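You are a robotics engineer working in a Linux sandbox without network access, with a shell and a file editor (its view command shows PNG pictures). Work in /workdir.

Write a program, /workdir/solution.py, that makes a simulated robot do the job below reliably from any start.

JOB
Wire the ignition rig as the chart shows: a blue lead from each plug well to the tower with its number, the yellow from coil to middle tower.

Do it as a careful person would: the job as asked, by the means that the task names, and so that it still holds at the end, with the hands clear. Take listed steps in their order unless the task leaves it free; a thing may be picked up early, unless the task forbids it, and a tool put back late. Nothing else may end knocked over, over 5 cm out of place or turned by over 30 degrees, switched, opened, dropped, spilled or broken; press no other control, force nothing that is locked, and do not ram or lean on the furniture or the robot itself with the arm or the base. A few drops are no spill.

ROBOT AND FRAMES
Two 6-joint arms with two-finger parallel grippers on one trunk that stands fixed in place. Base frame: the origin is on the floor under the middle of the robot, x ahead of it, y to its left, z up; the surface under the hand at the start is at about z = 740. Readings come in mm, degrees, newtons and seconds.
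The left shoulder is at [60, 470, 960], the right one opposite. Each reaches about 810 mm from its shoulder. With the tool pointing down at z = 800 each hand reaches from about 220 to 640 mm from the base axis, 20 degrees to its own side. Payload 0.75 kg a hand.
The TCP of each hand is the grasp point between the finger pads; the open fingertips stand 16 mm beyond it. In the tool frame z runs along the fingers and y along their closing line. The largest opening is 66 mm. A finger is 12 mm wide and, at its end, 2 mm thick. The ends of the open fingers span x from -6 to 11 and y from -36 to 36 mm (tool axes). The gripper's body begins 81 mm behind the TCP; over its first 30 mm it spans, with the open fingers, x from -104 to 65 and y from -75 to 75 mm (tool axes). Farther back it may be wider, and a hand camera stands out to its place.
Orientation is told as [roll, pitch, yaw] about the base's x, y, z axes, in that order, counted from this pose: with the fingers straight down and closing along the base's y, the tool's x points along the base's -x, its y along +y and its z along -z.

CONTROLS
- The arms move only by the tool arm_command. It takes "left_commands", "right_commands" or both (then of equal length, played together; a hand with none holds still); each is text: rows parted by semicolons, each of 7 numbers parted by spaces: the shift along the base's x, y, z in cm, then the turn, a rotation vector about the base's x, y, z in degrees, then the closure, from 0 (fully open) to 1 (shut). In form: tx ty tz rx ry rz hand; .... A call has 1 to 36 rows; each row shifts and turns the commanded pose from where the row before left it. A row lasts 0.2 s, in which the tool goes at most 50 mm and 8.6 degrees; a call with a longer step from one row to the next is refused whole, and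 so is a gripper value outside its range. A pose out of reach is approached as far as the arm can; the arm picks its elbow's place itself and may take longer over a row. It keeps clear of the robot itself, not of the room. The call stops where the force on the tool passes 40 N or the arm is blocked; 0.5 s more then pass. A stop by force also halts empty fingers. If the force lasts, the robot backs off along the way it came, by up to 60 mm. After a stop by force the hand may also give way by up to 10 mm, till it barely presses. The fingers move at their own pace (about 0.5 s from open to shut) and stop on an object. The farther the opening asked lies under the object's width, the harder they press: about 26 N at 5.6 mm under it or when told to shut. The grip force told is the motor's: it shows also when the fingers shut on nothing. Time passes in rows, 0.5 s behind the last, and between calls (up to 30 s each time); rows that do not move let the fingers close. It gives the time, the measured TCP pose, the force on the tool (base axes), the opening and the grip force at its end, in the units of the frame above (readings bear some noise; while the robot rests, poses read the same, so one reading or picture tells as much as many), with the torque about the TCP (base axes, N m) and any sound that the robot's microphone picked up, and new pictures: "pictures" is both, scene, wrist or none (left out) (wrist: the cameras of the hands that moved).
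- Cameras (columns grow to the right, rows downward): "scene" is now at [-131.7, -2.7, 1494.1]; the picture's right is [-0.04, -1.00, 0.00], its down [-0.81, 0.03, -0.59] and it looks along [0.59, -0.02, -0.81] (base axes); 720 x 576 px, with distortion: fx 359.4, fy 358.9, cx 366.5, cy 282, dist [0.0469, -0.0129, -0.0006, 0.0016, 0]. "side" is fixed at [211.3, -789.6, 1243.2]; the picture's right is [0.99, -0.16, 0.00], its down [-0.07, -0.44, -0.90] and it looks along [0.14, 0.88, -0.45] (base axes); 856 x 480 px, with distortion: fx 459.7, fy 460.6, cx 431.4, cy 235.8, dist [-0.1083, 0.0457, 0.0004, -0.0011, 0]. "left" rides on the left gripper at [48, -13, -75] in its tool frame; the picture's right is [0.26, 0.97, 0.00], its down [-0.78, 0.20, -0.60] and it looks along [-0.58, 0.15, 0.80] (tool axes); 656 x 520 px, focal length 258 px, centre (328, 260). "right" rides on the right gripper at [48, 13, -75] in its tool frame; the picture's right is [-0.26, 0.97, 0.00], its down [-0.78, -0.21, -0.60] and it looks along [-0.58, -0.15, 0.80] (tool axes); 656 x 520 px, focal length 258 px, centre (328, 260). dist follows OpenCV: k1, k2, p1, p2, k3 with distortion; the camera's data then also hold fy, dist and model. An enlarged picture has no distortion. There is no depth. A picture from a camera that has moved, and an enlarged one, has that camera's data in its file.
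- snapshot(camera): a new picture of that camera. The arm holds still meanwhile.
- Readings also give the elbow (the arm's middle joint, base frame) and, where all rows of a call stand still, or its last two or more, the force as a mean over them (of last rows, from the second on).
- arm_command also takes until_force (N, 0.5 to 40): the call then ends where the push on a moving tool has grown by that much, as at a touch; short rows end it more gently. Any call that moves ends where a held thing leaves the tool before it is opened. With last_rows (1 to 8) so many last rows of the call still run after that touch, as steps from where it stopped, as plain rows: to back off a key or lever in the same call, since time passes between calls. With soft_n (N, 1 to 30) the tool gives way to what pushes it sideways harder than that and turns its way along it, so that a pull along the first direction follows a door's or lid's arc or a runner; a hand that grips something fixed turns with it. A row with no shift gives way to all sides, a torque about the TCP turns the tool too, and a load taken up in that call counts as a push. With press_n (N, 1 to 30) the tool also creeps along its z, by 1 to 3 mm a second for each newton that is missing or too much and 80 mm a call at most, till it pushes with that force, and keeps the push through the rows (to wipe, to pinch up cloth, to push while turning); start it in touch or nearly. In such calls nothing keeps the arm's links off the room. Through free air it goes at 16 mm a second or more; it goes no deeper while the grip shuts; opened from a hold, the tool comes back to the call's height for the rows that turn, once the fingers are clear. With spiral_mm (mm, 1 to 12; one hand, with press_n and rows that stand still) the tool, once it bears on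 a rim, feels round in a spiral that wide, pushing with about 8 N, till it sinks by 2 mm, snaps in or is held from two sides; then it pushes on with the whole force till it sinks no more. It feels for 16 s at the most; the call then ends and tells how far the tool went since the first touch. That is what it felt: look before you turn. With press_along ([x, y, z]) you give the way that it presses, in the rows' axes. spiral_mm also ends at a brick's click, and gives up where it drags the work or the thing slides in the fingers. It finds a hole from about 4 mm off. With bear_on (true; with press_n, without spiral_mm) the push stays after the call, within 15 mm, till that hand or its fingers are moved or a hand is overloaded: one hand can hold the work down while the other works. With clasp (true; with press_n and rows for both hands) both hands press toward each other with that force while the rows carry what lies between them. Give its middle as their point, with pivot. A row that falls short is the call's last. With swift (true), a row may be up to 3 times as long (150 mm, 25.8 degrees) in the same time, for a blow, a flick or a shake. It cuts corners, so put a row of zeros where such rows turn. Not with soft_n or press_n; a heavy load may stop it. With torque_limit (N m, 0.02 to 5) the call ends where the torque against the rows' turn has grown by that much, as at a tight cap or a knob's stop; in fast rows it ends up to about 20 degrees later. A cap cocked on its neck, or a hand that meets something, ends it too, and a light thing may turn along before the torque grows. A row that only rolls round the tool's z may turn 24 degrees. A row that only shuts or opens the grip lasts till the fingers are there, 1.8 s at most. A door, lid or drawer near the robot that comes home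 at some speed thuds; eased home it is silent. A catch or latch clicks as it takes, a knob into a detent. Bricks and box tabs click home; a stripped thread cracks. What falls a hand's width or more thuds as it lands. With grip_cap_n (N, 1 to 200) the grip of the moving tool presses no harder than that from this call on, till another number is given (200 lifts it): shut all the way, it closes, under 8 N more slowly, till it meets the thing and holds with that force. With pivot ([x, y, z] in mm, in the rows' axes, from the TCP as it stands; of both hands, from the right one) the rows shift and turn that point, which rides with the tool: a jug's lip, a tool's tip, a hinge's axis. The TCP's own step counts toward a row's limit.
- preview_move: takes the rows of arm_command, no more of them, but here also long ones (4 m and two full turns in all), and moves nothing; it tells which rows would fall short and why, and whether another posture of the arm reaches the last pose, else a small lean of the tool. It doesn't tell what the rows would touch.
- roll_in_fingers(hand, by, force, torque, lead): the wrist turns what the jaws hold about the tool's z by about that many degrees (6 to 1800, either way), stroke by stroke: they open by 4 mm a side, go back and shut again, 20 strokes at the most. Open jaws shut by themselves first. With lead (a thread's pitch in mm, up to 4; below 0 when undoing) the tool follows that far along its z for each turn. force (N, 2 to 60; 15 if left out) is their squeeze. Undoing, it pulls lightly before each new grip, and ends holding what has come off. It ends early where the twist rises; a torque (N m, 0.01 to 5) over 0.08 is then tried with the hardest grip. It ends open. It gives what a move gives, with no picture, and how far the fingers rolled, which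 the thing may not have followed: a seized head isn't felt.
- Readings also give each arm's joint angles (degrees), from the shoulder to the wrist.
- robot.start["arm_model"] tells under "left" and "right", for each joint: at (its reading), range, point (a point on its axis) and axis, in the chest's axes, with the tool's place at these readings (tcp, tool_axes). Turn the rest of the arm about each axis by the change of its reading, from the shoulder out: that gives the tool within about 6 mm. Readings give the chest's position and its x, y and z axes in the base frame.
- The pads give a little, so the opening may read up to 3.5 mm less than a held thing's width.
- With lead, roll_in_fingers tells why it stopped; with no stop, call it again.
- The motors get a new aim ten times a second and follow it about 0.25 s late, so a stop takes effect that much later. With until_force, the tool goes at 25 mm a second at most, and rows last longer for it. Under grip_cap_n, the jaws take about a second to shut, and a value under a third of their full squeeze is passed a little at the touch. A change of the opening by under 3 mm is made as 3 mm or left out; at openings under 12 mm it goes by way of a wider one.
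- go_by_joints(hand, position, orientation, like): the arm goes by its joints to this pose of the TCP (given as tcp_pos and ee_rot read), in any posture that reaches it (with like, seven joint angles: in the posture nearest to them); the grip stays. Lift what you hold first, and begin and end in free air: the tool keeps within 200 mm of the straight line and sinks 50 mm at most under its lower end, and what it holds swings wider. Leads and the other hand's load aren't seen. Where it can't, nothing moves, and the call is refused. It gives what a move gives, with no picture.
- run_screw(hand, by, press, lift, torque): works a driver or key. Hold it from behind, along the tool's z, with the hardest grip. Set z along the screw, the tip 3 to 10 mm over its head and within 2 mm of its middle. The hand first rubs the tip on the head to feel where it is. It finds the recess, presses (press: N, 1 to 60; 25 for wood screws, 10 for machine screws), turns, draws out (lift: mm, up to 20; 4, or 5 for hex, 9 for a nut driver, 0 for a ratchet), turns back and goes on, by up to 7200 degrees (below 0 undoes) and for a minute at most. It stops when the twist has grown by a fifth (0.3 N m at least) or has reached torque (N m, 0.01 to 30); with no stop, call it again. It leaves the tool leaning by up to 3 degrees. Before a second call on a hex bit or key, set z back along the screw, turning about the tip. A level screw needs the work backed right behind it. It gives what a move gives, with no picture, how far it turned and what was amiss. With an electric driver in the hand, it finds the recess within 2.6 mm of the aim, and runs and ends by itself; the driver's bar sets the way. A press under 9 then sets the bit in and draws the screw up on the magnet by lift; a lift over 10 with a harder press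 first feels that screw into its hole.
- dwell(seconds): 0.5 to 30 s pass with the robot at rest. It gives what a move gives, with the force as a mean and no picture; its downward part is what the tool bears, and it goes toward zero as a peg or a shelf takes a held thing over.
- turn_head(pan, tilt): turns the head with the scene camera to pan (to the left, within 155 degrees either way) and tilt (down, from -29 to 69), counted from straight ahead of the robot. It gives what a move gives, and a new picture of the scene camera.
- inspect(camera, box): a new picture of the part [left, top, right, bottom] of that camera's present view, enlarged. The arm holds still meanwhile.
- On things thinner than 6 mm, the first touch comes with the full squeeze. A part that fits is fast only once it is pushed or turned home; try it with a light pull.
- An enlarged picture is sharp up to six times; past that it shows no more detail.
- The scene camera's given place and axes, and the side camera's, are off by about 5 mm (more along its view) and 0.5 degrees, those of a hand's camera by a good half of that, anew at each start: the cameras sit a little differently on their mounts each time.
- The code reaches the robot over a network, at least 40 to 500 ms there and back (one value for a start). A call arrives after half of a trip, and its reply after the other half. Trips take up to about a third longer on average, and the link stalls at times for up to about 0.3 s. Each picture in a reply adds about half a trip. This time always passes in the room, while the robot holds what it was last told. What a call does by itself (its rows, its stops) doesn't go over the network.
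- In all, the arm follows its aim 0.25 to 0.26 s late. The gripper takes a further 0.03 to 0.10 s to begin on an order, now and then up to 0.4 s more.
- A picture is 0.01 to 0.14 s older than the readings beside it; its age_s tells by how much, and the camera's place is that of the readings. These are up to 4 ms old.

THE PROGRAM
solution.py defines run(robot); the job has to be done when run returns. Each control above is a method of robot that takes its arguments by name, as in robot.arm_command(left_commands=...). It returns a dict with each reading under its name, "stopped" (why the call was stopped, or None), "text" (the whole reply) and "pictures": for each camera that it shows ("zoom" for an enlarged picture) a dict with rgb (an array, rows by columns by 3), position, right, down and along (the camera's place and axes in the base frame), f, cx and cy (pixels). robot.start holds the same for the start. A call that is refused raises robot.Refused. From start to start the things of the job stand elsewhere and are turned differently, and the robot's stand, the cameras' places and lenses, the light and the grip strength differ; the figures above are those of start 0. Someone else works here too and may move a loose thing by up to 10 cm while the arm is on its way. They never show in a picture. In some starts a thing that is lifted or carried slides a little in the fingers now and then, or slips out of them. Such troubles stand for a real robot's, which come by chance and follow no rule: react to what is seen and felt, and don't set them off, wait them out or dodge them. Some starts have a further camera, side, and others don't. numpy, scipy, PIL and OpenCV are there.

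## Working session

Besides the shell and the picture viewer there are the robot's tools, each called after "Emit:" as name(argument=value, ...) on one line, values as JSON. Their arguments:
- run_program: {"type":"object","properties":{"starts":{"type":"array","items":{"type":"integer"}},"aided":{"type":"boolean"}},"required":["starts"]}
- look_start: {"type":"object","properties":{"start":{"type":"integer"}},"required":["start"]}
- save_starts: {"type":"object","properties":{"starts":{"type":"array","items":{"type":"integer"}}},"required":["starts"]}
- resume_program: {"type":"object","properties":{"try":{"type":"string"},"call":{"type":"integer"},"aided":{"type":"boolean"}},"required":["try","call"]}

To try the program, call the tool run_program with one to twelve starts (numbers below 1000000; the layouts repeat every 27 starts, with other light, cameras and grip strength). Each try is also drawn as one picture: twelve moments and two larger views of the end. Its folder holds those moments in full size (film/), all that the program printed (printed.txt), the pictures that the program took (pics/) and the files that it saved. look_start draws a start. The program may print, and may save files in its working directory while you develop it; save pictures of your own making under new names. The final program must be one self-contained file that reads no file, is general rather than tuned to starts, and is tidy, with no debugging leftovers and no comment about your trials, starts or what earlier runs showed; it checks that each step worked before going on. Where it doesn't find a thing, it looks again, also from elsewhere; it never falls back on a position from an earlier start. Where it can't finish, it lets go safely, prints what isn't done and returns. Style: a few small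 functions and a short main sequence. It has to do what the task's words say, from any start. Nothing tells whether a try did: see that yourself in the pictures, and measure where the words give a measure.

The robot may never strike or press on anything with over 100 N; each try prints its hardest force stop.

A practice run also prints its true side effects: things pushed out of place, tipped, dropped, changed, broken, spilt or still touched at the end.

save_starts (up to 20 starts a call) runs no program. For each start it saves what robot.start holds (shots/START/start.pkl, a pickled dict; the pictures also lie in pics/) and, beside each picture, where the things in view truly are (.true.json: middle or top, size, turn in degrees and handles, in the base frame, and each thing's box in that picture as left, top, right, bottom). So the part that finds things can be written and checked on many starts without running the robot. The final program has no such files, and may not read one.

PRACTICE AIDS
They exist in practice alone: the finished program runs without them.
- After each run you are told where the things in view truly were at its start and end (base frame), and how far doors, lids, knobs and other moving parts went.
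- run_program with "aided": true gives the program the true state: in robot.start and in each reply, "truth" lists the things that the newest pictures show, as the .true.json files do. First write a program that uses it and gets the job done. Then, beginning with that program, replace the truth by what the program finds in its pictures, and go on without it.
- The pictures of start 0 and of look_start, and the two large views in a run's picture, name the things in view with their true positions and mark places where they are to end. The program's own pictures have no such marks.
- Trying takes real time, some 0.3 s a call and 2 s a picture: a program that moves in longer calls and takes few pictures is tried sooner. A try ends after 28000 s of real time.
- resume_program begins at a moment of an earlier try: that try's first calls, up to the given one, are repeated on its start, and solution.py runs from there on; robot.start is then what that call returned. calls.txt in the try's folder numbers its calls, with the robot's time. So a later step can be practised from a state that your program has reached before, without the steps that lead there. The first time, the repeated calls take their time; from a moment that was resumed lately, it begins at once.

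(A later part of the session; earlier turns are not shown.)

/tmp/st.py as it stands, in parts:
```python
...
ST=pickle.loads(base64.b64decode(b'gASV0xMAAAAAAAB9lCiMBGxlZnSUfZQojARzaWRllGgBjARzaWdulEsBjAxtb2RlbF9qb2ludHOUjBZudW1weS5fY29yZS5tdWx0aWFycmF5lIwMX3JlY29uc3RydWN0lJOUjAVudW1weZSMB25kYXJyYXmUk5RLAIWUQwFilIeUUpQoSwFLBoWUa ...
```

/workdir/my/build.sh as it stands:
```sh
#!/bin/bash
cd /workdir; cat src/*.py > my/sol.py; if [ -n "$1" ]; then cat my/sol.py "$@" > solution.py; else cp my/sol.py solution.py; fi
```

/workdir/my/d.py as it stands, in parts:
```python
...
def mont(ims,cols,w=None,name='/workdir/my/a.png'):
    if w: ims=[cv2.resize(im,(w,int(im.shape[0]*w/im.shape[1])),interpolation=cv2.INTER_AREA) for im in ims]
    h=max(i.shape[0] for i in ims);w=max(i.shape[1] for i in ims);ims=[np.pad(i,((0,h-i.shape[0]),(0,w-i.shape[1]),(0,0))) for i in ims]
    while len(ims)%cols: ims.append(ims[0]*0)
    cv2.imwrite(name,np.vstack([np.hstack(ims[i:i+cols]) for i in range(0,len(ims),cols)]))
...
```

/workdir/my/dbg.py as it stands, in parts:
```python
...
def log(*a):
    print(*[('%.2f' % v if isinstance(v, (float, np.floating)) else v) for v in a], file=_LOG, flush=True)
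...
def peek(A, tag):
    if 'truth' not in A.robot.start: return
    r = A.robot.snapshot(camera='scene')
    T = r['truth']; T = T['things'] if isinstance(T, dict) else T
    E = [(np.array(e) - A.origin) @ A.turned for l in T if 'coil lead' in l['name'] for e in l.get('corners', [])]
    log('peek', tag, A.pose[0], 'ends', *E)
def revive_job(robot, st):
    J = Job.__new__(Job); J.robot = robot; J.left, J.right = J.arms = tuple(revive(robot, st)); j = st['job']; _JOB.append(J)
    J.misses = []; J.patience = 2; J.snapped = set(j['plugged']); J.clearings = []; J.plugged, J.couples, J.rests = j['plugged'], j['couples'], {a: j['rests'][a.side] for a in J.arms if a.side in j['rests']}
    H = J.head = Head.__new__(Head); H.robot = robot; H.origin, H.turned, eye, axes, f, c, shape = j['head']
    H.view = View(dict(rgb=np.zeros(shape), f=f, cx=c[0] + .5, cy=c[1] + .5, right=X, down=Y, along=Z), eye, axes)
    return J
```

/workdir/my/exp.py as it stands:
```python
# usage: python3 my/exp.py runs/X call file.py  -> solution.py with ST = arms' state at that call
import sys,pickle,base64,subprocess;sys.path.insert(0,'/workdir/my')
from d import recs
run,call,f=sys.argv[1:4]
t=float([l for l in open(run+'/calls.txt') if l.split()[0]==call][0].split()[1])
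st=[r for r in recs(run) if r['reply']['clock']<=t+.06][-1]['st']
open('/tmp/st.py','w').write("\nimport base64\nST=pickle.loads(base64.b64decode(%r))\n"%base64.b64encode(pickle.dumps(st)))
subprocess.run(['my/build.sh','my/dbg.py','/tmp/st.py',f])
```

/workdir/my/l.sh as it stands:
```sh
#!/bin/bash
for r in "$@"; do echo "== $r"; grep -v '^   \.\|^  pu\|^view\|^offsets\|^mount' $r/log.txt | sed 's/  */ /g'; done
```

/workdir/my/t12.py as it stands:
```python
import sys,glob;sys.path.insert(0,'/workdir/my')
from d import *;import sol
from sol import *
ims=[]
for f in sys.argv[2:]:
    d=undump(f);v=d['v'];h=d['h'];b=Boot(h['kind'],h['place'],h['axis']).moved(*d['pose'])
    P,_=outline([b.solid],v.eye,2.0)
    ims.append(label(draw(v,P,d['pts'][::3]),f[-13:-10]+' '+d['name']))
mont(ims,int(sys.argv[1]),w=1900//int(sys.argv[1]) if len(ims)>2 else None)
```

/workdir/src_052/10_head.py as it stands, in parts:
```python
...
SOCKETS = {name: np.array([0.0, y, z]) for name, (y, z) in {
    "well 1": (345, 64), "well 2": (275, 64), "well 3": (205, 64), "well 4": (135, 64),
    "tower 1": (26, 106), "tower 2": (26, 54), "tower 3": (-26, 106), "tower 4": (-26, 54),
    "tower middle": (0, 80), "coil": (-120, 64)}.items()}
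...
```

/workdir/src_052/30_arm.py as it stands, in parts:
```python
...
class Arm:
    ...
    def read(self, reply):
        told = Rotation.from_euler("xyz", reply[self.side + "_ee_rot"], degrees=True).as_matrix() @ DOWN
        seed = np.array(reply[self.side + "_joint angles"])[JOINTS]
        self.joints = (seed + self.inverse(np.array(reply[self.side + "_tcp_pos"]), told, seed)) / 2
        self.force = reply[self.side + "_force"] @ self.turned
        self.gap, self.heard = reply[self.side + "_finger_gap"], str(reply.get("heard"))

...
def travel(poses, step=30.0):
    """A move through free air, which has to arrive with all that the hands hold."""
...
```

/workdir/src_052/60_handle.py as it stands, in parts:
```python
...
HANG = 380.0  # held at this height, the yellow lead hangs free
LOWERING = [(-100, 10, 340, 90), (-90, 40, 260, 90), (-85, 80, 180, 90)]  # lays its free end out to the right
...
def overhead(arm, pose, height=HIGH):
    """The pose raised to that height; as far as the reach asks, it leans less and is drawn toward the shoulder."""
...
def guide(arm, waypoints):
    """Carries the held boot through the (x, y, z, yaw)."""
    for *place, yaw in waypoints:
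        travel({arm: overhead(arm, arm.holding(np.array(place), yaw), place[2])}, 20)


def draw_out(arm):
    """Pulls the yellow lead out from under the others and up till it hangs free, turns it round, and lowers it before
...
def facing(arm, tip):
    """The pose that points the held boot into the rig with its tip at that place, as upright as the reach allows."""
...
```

View /workdir/my/a.png

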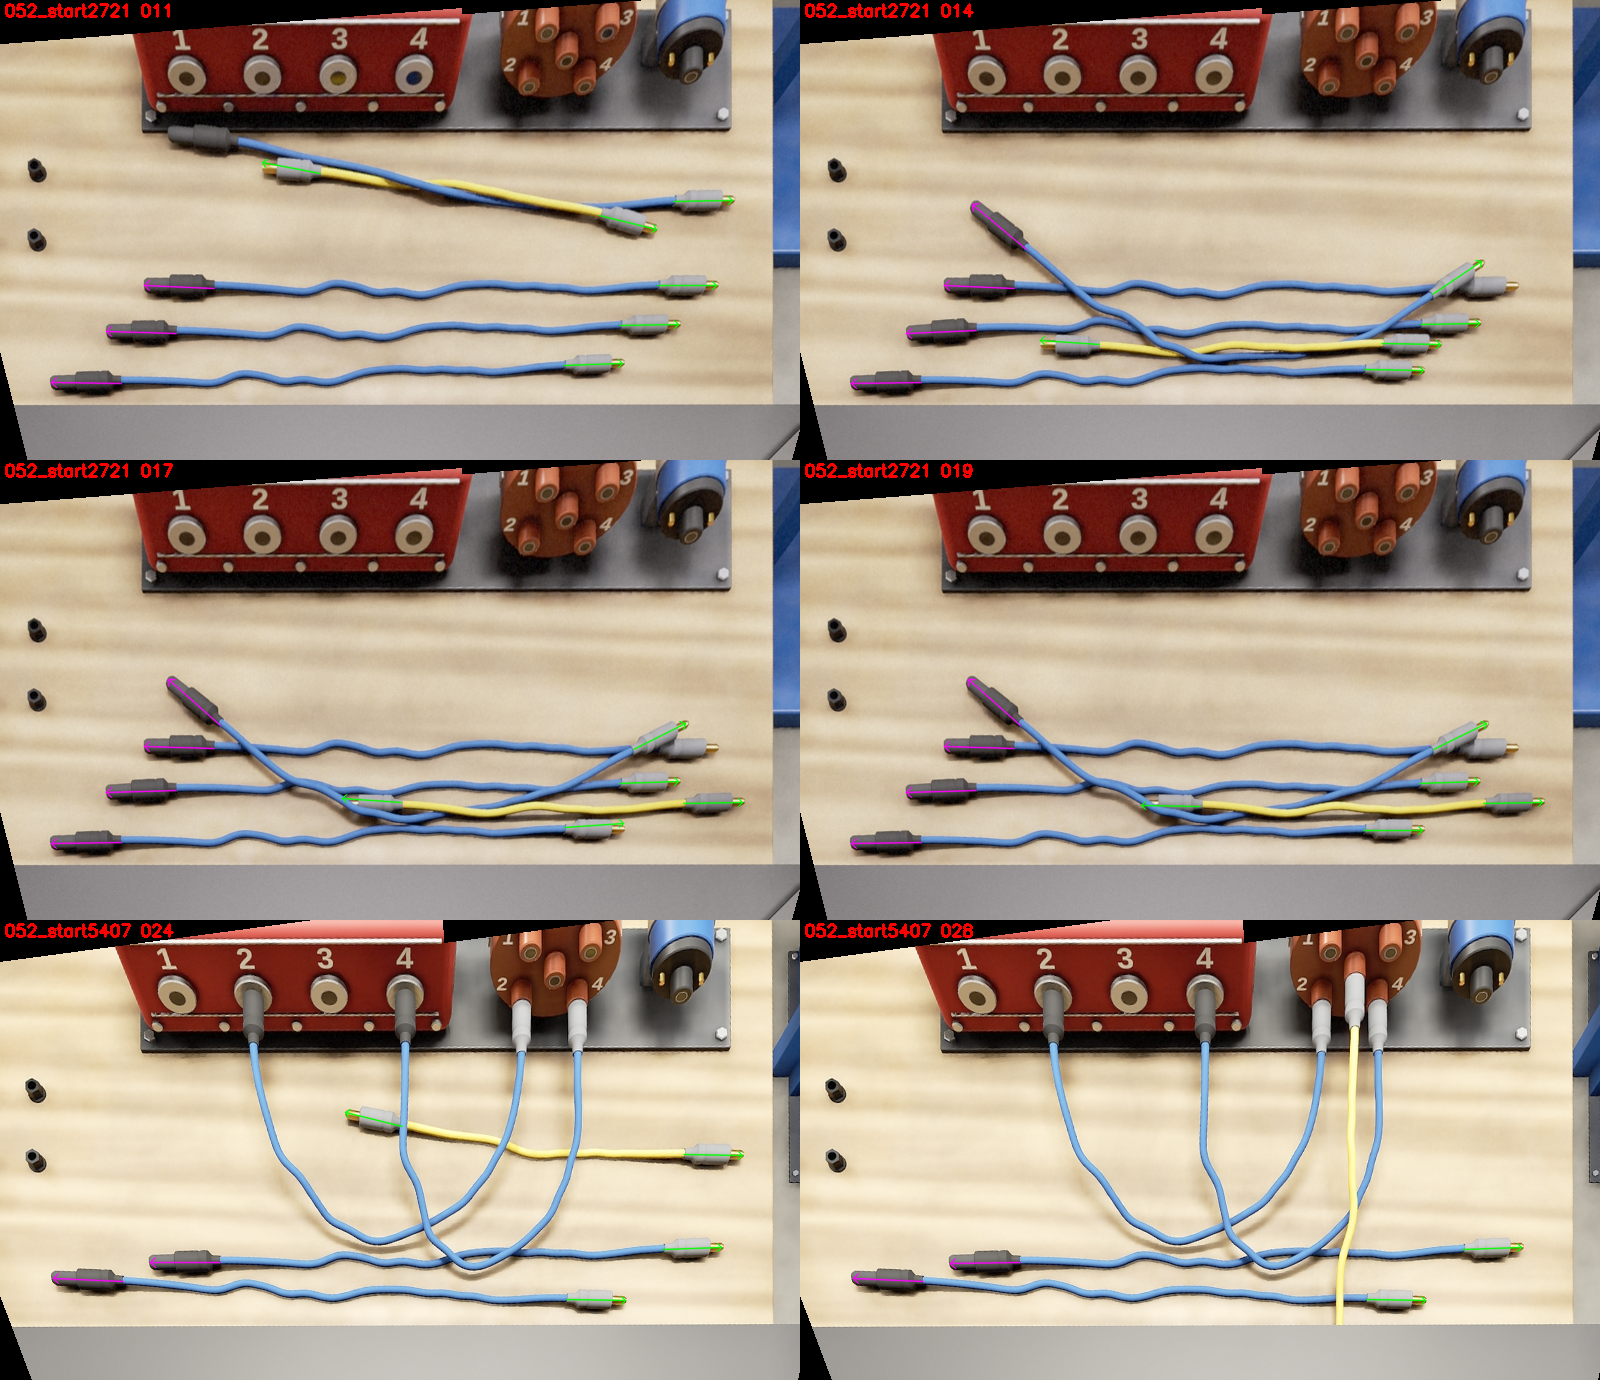

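```bash
cd /workdir && grep ' 45[3-7]\.[0-9] s' runs/052_start5407/calls.txt
cat > my/e37.py <<'E'
def run(robot):
    J = revive_job(robot, ST); A = J.right
    for w in [(-106, -215, 70, -90), (-126, -225, HANG, -90), (-130, -120, HANG, 0)] + LOWERING + [(-80, 70, 120, 90), (-77, 20, 110, 45), (-77, 0, 150, 0)]:
        guide(A, [w]); peek(A, w)
E
C=$(grep -B1 ' 457\.7 s' runs/052_start5407/calls.txt | head -1 | cut -d' ' -f1); echo $C; python my/exp.py runs/052_start5407 $C my/e37.py
python - <<'E'
import glob,re,numpy as np
P=[]
for run in sorted(glob.glob('runs/02[378]_*')+glob.glob('runs/03[237]_*')+glob.glob('runs/04[367]_*')+glob.glob('runs/052_*')):
    try: L=open(run+'/log.txt').read().split('\n')
    except: continue
    for l in L:
        if l.startswith('take'): t=l
        if l.startswith('sight') and ' coil ' in l:
            P.append((*np.array(re.findall(r'\[([^\]]*)\]',t)[0].split(),float).round(),int(t.split('yaw ')[1].split()[0])));break
P=np.array(P);print(len(P));print(np.percentile(P,[0,5,25,50,75,95,100],axis=0))
E
```

```text
258 453.6 s arm_command
259 454.9 s arm_command
260 456.1 s arm_command
261 457.7 s arm_command
260
89
[[-148.  -262.    -4.   -98. ]
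 [-144.  -261.    -3.   -96. ]
 [-138.  -260.    -2.   -93. ]
 [-131.  -260.    -1.   -91. ]
 [-126.  -259.     0.   -90. ]
 [-115.8 -258.     1.   -88. ]
 [-108.  -250.     4.   -86. ]]
```

Emit:
resume_program(try="052_start5407", call=260, aided=true)

```text
start 5407: the program crashed; ended at 456 s after 0 calls; force stops 0; side effects: ign lead4 b is still touched; picture: runs/053_start5407/film.png
truly, at the start (base frame, mm): ignition lead middle [253.0, 71.0, 745.0]; plug boot middle [264.0, 325.0, 749.0], turned -179.0 degrees; tower boot middle [243.0, -179.0, 748.0], turned -3.0 degrees; ignition lead middle [288.0, -26.0, 745.0]; plug boot middle [281.0, 229.0, 749.0], turned -175.0 degrees; tower boot middle [294.0, -275.0, 748.0], turned 1.0 degrees; ignition lead middle [337.0, -25.0, 745.0]; plug boot middle [329.0, 230.0, 749.0], turned -176.0 degrees; tower boot middle [345.0, -274.0, 748.0], turned -179.0 degrees; ignition lead middle [398.0, -24.0, 749.0]; plug boot middle [371.0, 229.0, 750.0], turned 1.0 degrees; tower boot middle [446.0, -269.0, 749.0], turned -165.0 degrees; coil lead middle [425.0, 2.0, 745.0]; tower boot middle [471.0, 165.0, 749.0], turned 164.0 degrees; tower boot middle [365.0, -156.0, 749.0], turned -21.0 degrees; flange nut middle [385.0, 380.0, 746.0], turned -90.0 degrees
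truly, at the end (base frame, mm): ignition lead middle [253.0, 71.0, 745.0]; plug boot middle [264.0, 325.0, 749.0], turned 178.0 degrees; tower boot middle [243.0, -179.0, 748.0], turned -2.0 degrees; ignition lead middle [288.0, -26.0, 745.0]; plug boot middle [281.0, 229.0, 749.0], turned -175.0 degrees; tower boot middle [294.0, -275.0, 748.0], turned 1.0 degrees; ignition lead middle [352.0, -68.0, 775.0]; plug boot middle [486.0, 10.0, 802.0], turned -99.0 degrees; tower boot middle [480.0, -151.0, 792.0], turned 105.0 degrees; ignition lead middle [361.0, 27.0, 776.0]; plug boot middle [486.0, 150.0, 802.0], turned -90.0 degrees; tower boot middle [480.0, -99.0, 792.0], turned -91.0 degrees; coil lead middle [398.0, -127.0, 745.0]; tower boot middle [422.0, 41.0, 749.0], turned -10.0 degrees; tower boot middle [386.0, -296.0, 748.0], turned 178.0 degrees; large tappet middle [260.0, 485.0, 754.0], turned -90.0 degrees
Traceback (most recent call last):
  File "solution.py", line 1555, in run
    guide(A, [w]); peek(A, w)
    ~~~~~^^^^^^^^
  File "solution.py", line 1005, in guide
    travel({arm: overhead(arm, arm.holding(np.array(place), yaw), place[2])}, 20)
                               ~~~~~~~~~~~^^^^^^^^^^^^^^^^^^^^^^
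  File "solution.py", line 419, in holding
    axes = attitude(yaw, self.held.tilt(), lean)
                         ^^^^^^^^^^^^^^
AttributeError: 'NoneType' object has no attribute 'tilt'
```

```bash
cd /workdir && my/l.sh runs/053_start5407; python - <<'E'
import sys,glob;sys.path.insert(0,'my')
from d import *
F=sorted(glob.glob('runs/053_start5407/pics/*scene.png'))[-9:]
mont([cv2.resize(cv2.imread(f)[110:390,280:680],None,fx=1.3,fy=1.3,interpolation=cv2.INTER_CUBIC) for f in F],3)
E
```

```text
== runs/053_start5407Traceback (most recent call last):
  File "<stdin>", line 4, in <module>
  File "/workdir/my/d.py", line 12, in mont
    h=max(i.shape[0] for i in ims);w=max(i.shape[1] for i in ims);ims=[np.pad(i,((0,h-i.shape[0]),(0,w-i.shape[1]),(0,0))) for i in ims]
ValueError: max() iterable argument is empty
```

View /workdir/my/a.png

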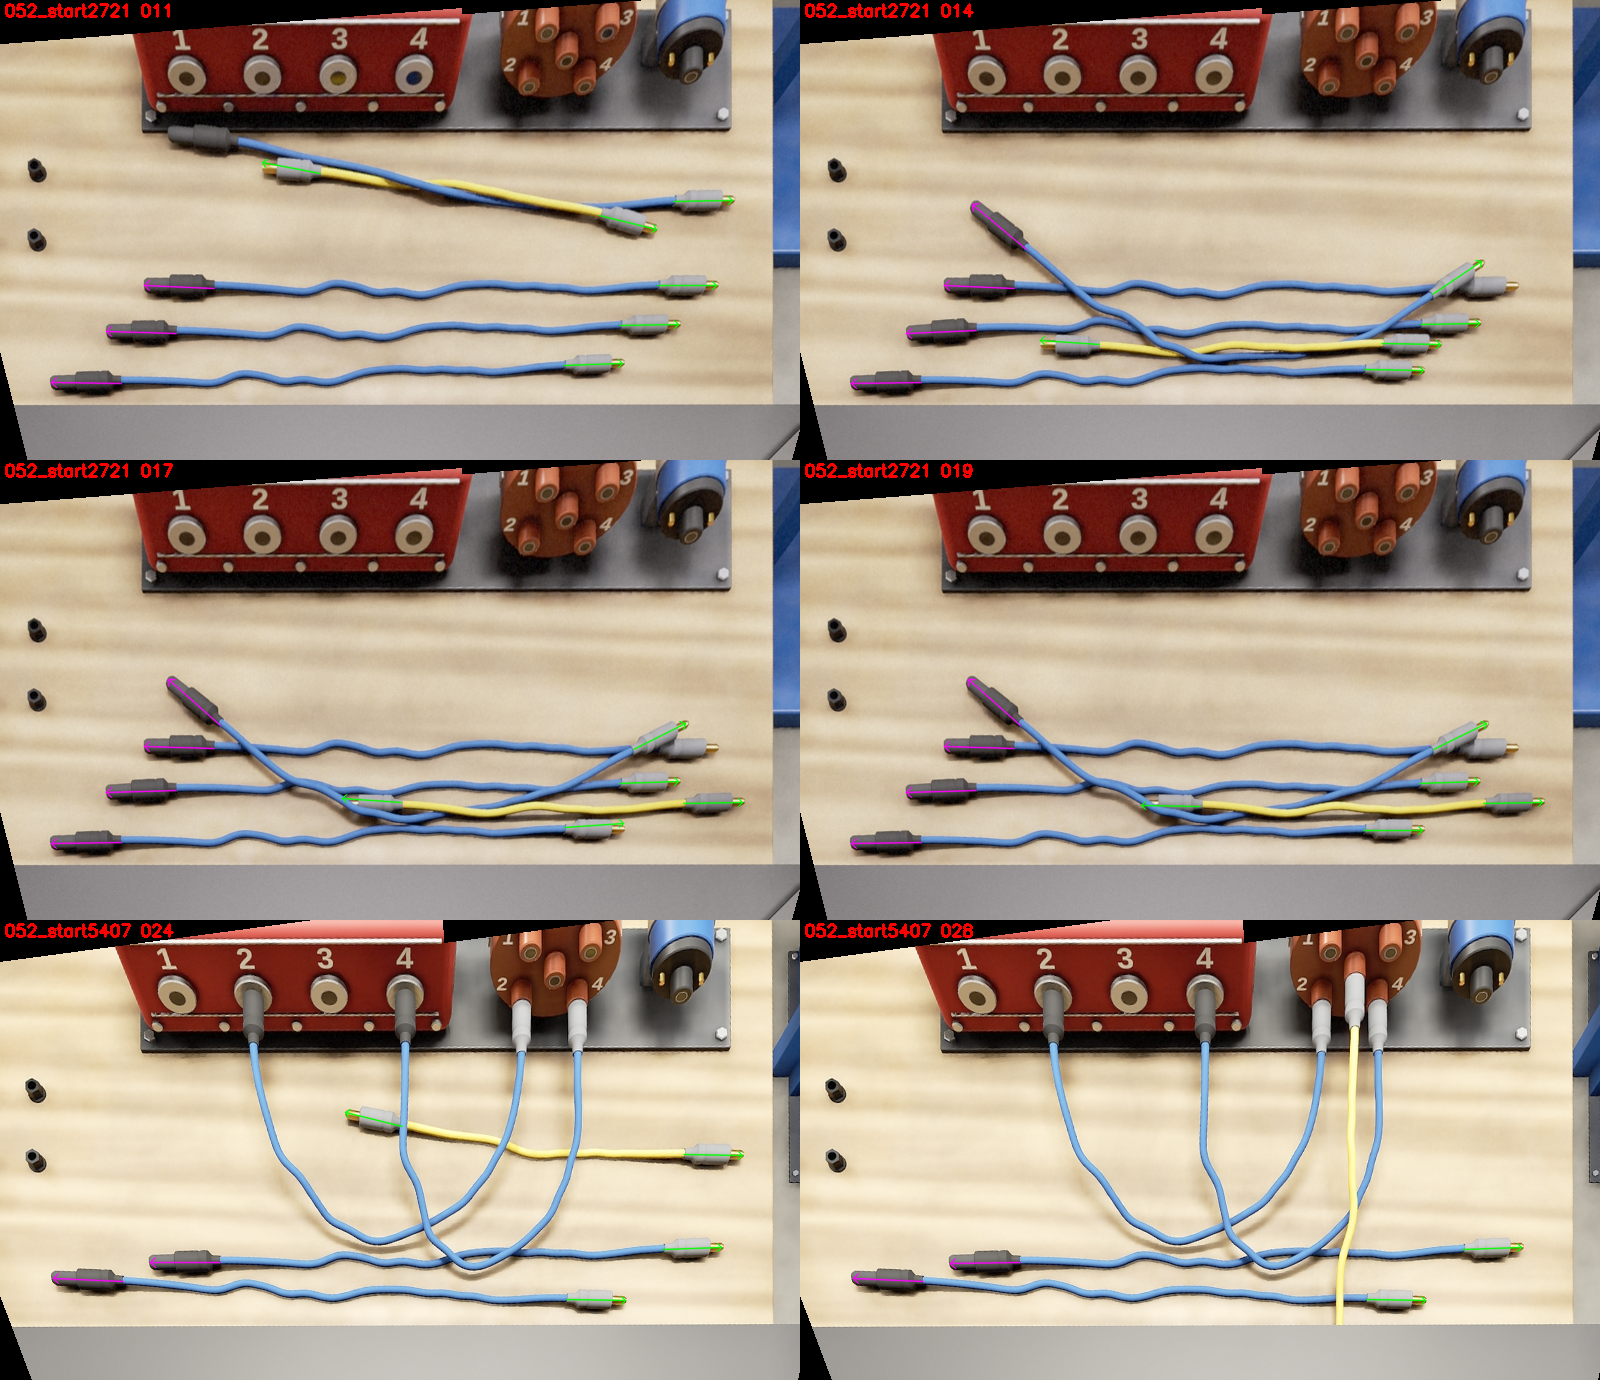

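```bash
cd /workdir && sed -i 's/(-106, -215, 70, -90), (-126, -225, HANG, -90)/(-128, -225, HANG, -90)/' my/e37.py && python my/exp.py runs/052_start5407 261 my/e37.py
```

```text
(no output)
```

Emit:
resume_program(try="052_start5407", call=261, aided=true)

```text
start 5407: the program ran to its end; ended at 484 s after 16 calls; force stops 0; side effects: ign lead4 b is still touched; picture: runs/054_start5407/film.png
truly, at the start (base frame, mm): ignition lead middle [253.0, 71.0, 745.0]; plug boot middle [264.0, 325.0, 749.0], turned -179.0 degrees; tower boot middle [243.0, -179.0, 748.0], turned -3.0 degrees; ignition lead middle [288.0, -26.0, 745.0]; plug boot middle [281.0, 229.0, 749.0], turned -175.0 degrees; tower boot middle [294.0, -275.0, 748.0], turned 1.0 degrees; ignition lead middle [337.0, -25.0, 745.0]; plug boot middle [329.0, 230.0, 749.0], turned -176.0 degrees; tower boot middle [345.0, -274.0, 748.0], turned -179.0 degrees; ignition lead middle [398.0, -24.0, 749.0]; plug boot middle [371.0, 229.0, 750.0], turned 1.0 degrees; tower boot middle [446.0, -269.0, 749.0], turned -165.0 degrees; coil lead middle [425.0, 2.0, 745.0]; tower boot middle [471.0, 165.0, 749.0], turned 164.0 degrees; tower boot middle [365.0, -156.0, 749.0], turned -21.0 degrees; flange nut middle [385.0, 380.0, 746.0], turned -90.0 degrees
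truly, at the end (base frame, mm): ignition lead middle [253.0, 71.0, 745.0]; plug boot middle [264.0, 325.0, 749.0], turned 178.0 degrees; tower boot middle [243.0, -179.0, 748.0], turned -2.0 degrees; ignition lead middle [288.0, -26.0, 745.0]; plug boot middle [281.0, 229.0, 749.0], turned -179.0 degrees; tower boot middle [294.0, -275.0, 748.0], turned 1.0 degrees; ignition lead middle [352.0, -69.0, 776.0]; plug boot middle [486.0, 10.0, 802.0], turned -87.0 degrees; tower boot middle [480.0, -151.0, 792.0], turned 82.0 degrees; ignition lead middle [361.0, 27.0, 776.0]; plug boot middle [486.0, 150.0, 802.0], turned -90.0 degrees; tower boot middle [480.0, -99.0, 792.0], turned -91.0 degrees; coil lead middle [364.0, -238.0, 808.0]; tower boot middle [364.0, -389.0, 730.0], turned 63.0 degrees; tower boot middle [423.0, -129.0, 874.0], turned -101.0 degrees; large tappet middle [260.0, 485.0, 754.0], turned -90.0 degrees
```

```bash
cd /workdir && my/l.sh runs/054_start5407; cat > my/sc.py <<'E'
import sys,glob;sys.path.insert(0,'/workdir/my')
from d import *
F=sorted(glob.glob(sys.argv[1]+'/pics/*scene.png'))[-int(sys.argv[2]):]
mont([cv2.resize(cv2.imread(f)[130:380,320:660],None,fx=1.2,fy=1.2,interpolation=cv2.INTER_CUBIC) for f in F],3)
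E
python my/sc.py runs/054_start5407 9
```

```text
== runs/054_start5407
peek (-128, -225, 380.0, -90) [-124.8 -226.2 380.8] ends [-140. -29. 166.2] [-140. -29. 166.2] [-123.9 -199.8 374.3] [-123.9 -199.8 374.3]
peek (-130, -120, 380.0, 0) [-130.1 -119.5 380.6] ends [-300.6 -102.1 154.3] [-300.6 -102.1 154.3] [-151.5 -114.9 373.2] [-151.5 -114.9 373.2]
peek (-100, 10, 340, 90) [-99. 11. 333.4] ends [-99.2 -6.6 325.2] [-119.2 -161.9 109.3] [-119.2 -161.9 109.3] [-99.2 -6.6 325.2]
peek (-90, 40, 260, 90) [-87.6 38.1 247. ] ends [-87.4 20.4 237.1] [ -96.1 -174.8 57.3] [ -96.1 -174.8 57.3] [-87.4 20.4 237.1]
peek (-85, 80, 180, 90) [-86.4 76.3 167.4] ends [-86.6 59.3 158.1] [ -94. -192.8 32.3] [ -94. -192.8 32.3] [-86.6 59.3 158.1]
peek (-80, 70, 120, 90) [-82.7 69.7 109.8] ends [-81.6 53.3 100.1] [ -91.8 -217.8 16.3] [ -91.8 -217.8 16.3] [-81.6 53.3 100.1]
peek (-77, 20, 110, 45) [-77.4 18. 100.4] ends [-91.3 7.3 91.2] [-104.6 -243.9 -0.7] [-104.6 -243.9 -0.7] [-91.3 7.3 91.2]
peek (-77, 0, 150, 0) [-76.4 -3. 145.8] ends [-119.2 -8.9 128.2] [-126.7 -234. 4.3] [-126.7 -234. 4.3] [-98.2 0.3 135.2]
```

```bash
cd /workdir && ls runs/052_start5407/film; awk '$2>470 && $2<530' runs/052_start5407/calls.txt | cut -d' ' -f1,2 | tr '\n' ';'; grep -A8 '^   . 517.9' runs/052_start5407/log.txt | sed 's/  */ /g; s/lag \[[^]]*\]//' | cut -c1-150; F=$(for r in 5403 5405; do n=$(grep '^sight.*middle' runs/052_start$r/log.txt | tail -1 | cut -d' ' -f2); echo runs/052_start$r/0${n}_sight.pkl; done); python my/t12.py 4 runs/052_start5407/02[67]_sight.pkl $F; python -c "
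import cv2;i=cv2.imread('my/a.png');cv2.imwrite('my/a.png',cv2.resize(i,None,fx=.6,fy=.6,interpolation=cv2.INTER_AREA))"
```

```text
00_0s.png
01_35s.png
02_77s.png
03_114s.png
04_165s.png
05_231s.png
06_354s.png
07_487s.png
08_632s.png
09_740s.png
10_867s.png
11_974s.png
265 471.2;266 473.1;267 474.8;268 477.2;269 479.7;270 481.6;271 482.7;272 483.7;273 484.8;274 485.9;275 487.0;276 488.0;277 488.4;278 490.3;279 491.4;280 492.4;281 493.5;282 494.5;283 495.6;284 496.8;285 497.1;286 498.8;287 499.9;288 501.0;289 502.1;290 503.1;291 505.6;292 508.0;293 510.5;294 513.0;295 515.5;296 517.9;297 519.0;298 520.3;299 521.9;300 523.2;301 525.7;302 526.1;303 526.6;304 527.2;305 529.2; . 517.9 r [-17.9 0.5 89.5]  F [-19.5 -4.2 2.8] gap 15.20 
SNAP 11 [15.9 -0.2 -0.5] [16.3 -0.1 -0.9]
 . 519.0 r [-18. 0.5 89.5]  F [-6.3 -4.5 5.1] gap 15.20 
 . 520.3 r [-18. 0.5 89.5]  F [-3.3 -3.3 0. ] gap 27.30 
 . 521.9 r [-24.7 0.9 129.9]  F [-0.6 -1.3 -2.6] gap 27.30 
 . 523.2 r [-24.5 2.6 174.8]  F [-0.3 -0.3 -3.5] gap 27.30 
 . 525.7 r [-158.3 -288.2 279.3]  F [4.1 0.9 1.6] gap 27.30 
check 5
survey 28 2 bb(-230,440)87 bb(-212,343)90 bg(-198,-146)-87 bg(-249,-50)-90
```

View /workdir/my/a.png

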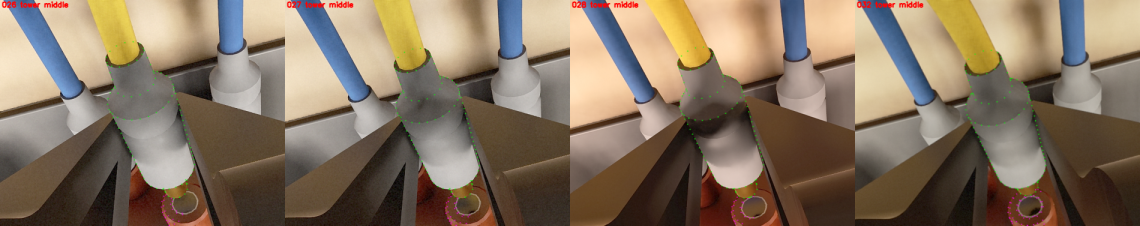

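```bash
cd /workdir && python -c "
import cv2;i=cv2.imread('runs/052_start5407/film/07_487s.png');print(i.shape);h,w=i.shape[:2];cv2.imwrite('my/a.png',cv2.resize(i[int(.25*h):int(.68*h),int(.4*w):int(.9*w)],None,fx=2,fy=2,interpolation=cv2.INTER_CUBIC))"
```

```text
(400, 640, 3)
```

View /workdir/my/a.png

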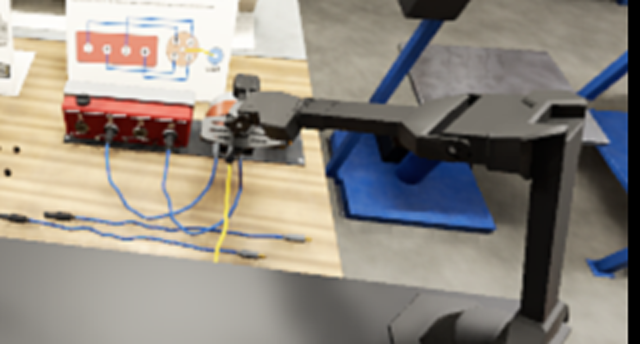

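```bash
cd /workdir && cat > my/e38.py <<'E'
def run(robot):
    J = revive_job(robot, ST); A = J.right
    guide(A, [(-128, -225, HANG, -90), (-130, -120, HANG, 0)] + LOWERING + [(-80, 70, 120, 90), (-77, 20, 110, 45)])
    def go(x, y, z):
        travel({A: overhead(A, facing(A, SOCKETS['tower middle'] + x * X + y * Y), z)}, 20); peek(A, (x, y, z))
    for w in [(-42, 0, 105), (-42, 0, 90), (-10, 0, 90), (-42, 0, 90), (-42, 15, 105), (-42, 0, 130), (-42, 0, 150), (-42, 0, 165), (-42, 0, 180), (-42, 0, 195), (-42, 0, 90)]: go(*w)
    draw_out(A); go(-42, 0, 105); go(-42, 0, 90)
E
python my/exp.py runs/052_start5407 261 my/e38.py
```

```text
(no output)
```

Emit:
resume_program(try="052_start5407", call=261, aided=true)

```text
start 5407: the program ran to its end; ended at 521 s after 41 calls; force stops 0; side effects: ign lead4 b is still touched; picture: runs/055_start5407/film.png
truly, at the start (base frame, mm): ignition lead middle [253.0, 71.0, 745.0]; plug boot middle [264.0, 325.0, 749.0], turned -179.0 degrees; tower boot middle [243.0, -179.0, 748.0], turned -3.0 degrees; ignition lead middle [288.0, -26.0, 745.0]; plug boot middle [281.0, 229.0, 749.0], turned -175.0 degrees; tower boot middle [294.0, -275.0, 748.0], turned 1.0 degrees; ignition lead middle [337.0, -25.0, 745.0]; plug boot middle [329.0, 230.0, 749.0], turned -176.0 degrees; tower boot middle [345.0, -274.0, 748.0], turned -179.0 degrees; ignition lead middle [398.0, -24.0, 749.0]; plug boot middle [371.0, 229.0, 750.0], turned 1.0 degrees; tower boot middle [446.0, -269.0, 749.0], turned -165.0 degrees; coil lead middle [425.0, 2.0, 745.0]; tower boot middle [471.0, 165.0, 749.0], turned 164.0 degrees; tower boot middle [365.0, -156.0, 749.0], turned -21.0 degrees; flange nut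 middle [385.0, 380.0, 746.0], turned -90.0 degrees
truly, at the end (base frame, mm): ignition lead middle [253.0, 71.0, 745.0]; plug boot middle [264.0, 325.0, 749.0], turned 178.0 degrees; tower boot middle [243.0, -179.0, 748.0], turned -2.0 degrees; ignition lead middle [287.0, -26.0, 745.0]; plug boot middle [281.0, 229.0, 750.0], turned -179.0 degrees; tower boot middle [292.0, -275.0, 748.0], turned 0.0 degrees; ignition lead middle [352.0, -69.0, 776.0]; plug boot middle [486.0, 10.0, 802.0], turned -85.0 degrees; tower boot middle [480.0, -151.0, 792.0], turned 83.0 degrees; ignition lead middle [361.0, 27.0, 776.0]; plug boot middle [486.0, 150.0, 802.0], turned -90.0 degrees; tower boot middle [480.0, -99.0, 792.0], turned -91.0 degrees; coil lead middle [372.0, -231.0, 769.0]; tower boot middle [411.0, -389.0, 738.0], turned 44.0 degrees; tower boot middle [423.0, -124.0, 821.0], turned -138.0 degrees; large tappet middle [260.0, 485.0, 754.0], turned -90.0 degrees
```

```bash
cd /workdir && cat > my/pe.py <<'E'
import sys,re,numpy as np
for l in open(sys.argv[1]+'/log.txt'):
    if l.startswith('peek'):
        V=[np.array(x.split(),float) for x in re.findall(r'\[([^\]]*)\]',l)]
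        print(l.split('[')[0],V[0].round(),'free',min(V[1:],key=lambda v:v[2]) if V[1:] else None)
    elif not l.startswith('  '): print(re.sub(' +',' ',l)[:170].strip())
E
python my/pe.py runs/055_start5407
```

```text
peek (-42, 0, 105)  [-80.   1. 104.] free [-116.7 -234.     5.3]
peek (-42, 0, 90)  [-77.   1.  92.] free [-116.7 -234.     5.3]
peek (-10, 0, 90)  [-46.  -0.  87.] free [-117.7 -234.     5.3]
peek (-42, 0, 90)  [-75.   0.  90.] free [-116.7 -234.     5.3]
peek (-42, 15, 105)  [-78.  12. 103.] free [-117.7 -233.     5.3]
peek (-42, 0, 130)  [-77.   4. 130.] free [-117.7 -233.     5.3]
peek (-42, 0, 150)  [-78.  -2. 147.] free [-118.7 -233.     5.3]
peek (-42, 0, 165)  [-76.  -1. 162.] free [-118.7 -231.     6.3]
peek (-42, 0, 180)  [-77.   5. 188.] free [-246.2 -153.8   26.3]
peek (-42, 0, 195)  [-79.   0. 194.] free [-247.2 -154.8   27.3]
peek (-42, 0, 90)  [-79.  -4.  95.] free [-276.1 -181.    11.3]
peek (-42, 0, 105)  [-79.  -0. 106.] free [ -87.7 -233.8    5.3]
peek (-42, 0, 90)  [-76.   2.  92.] free [ -88.7 -233.8    5.3]
```

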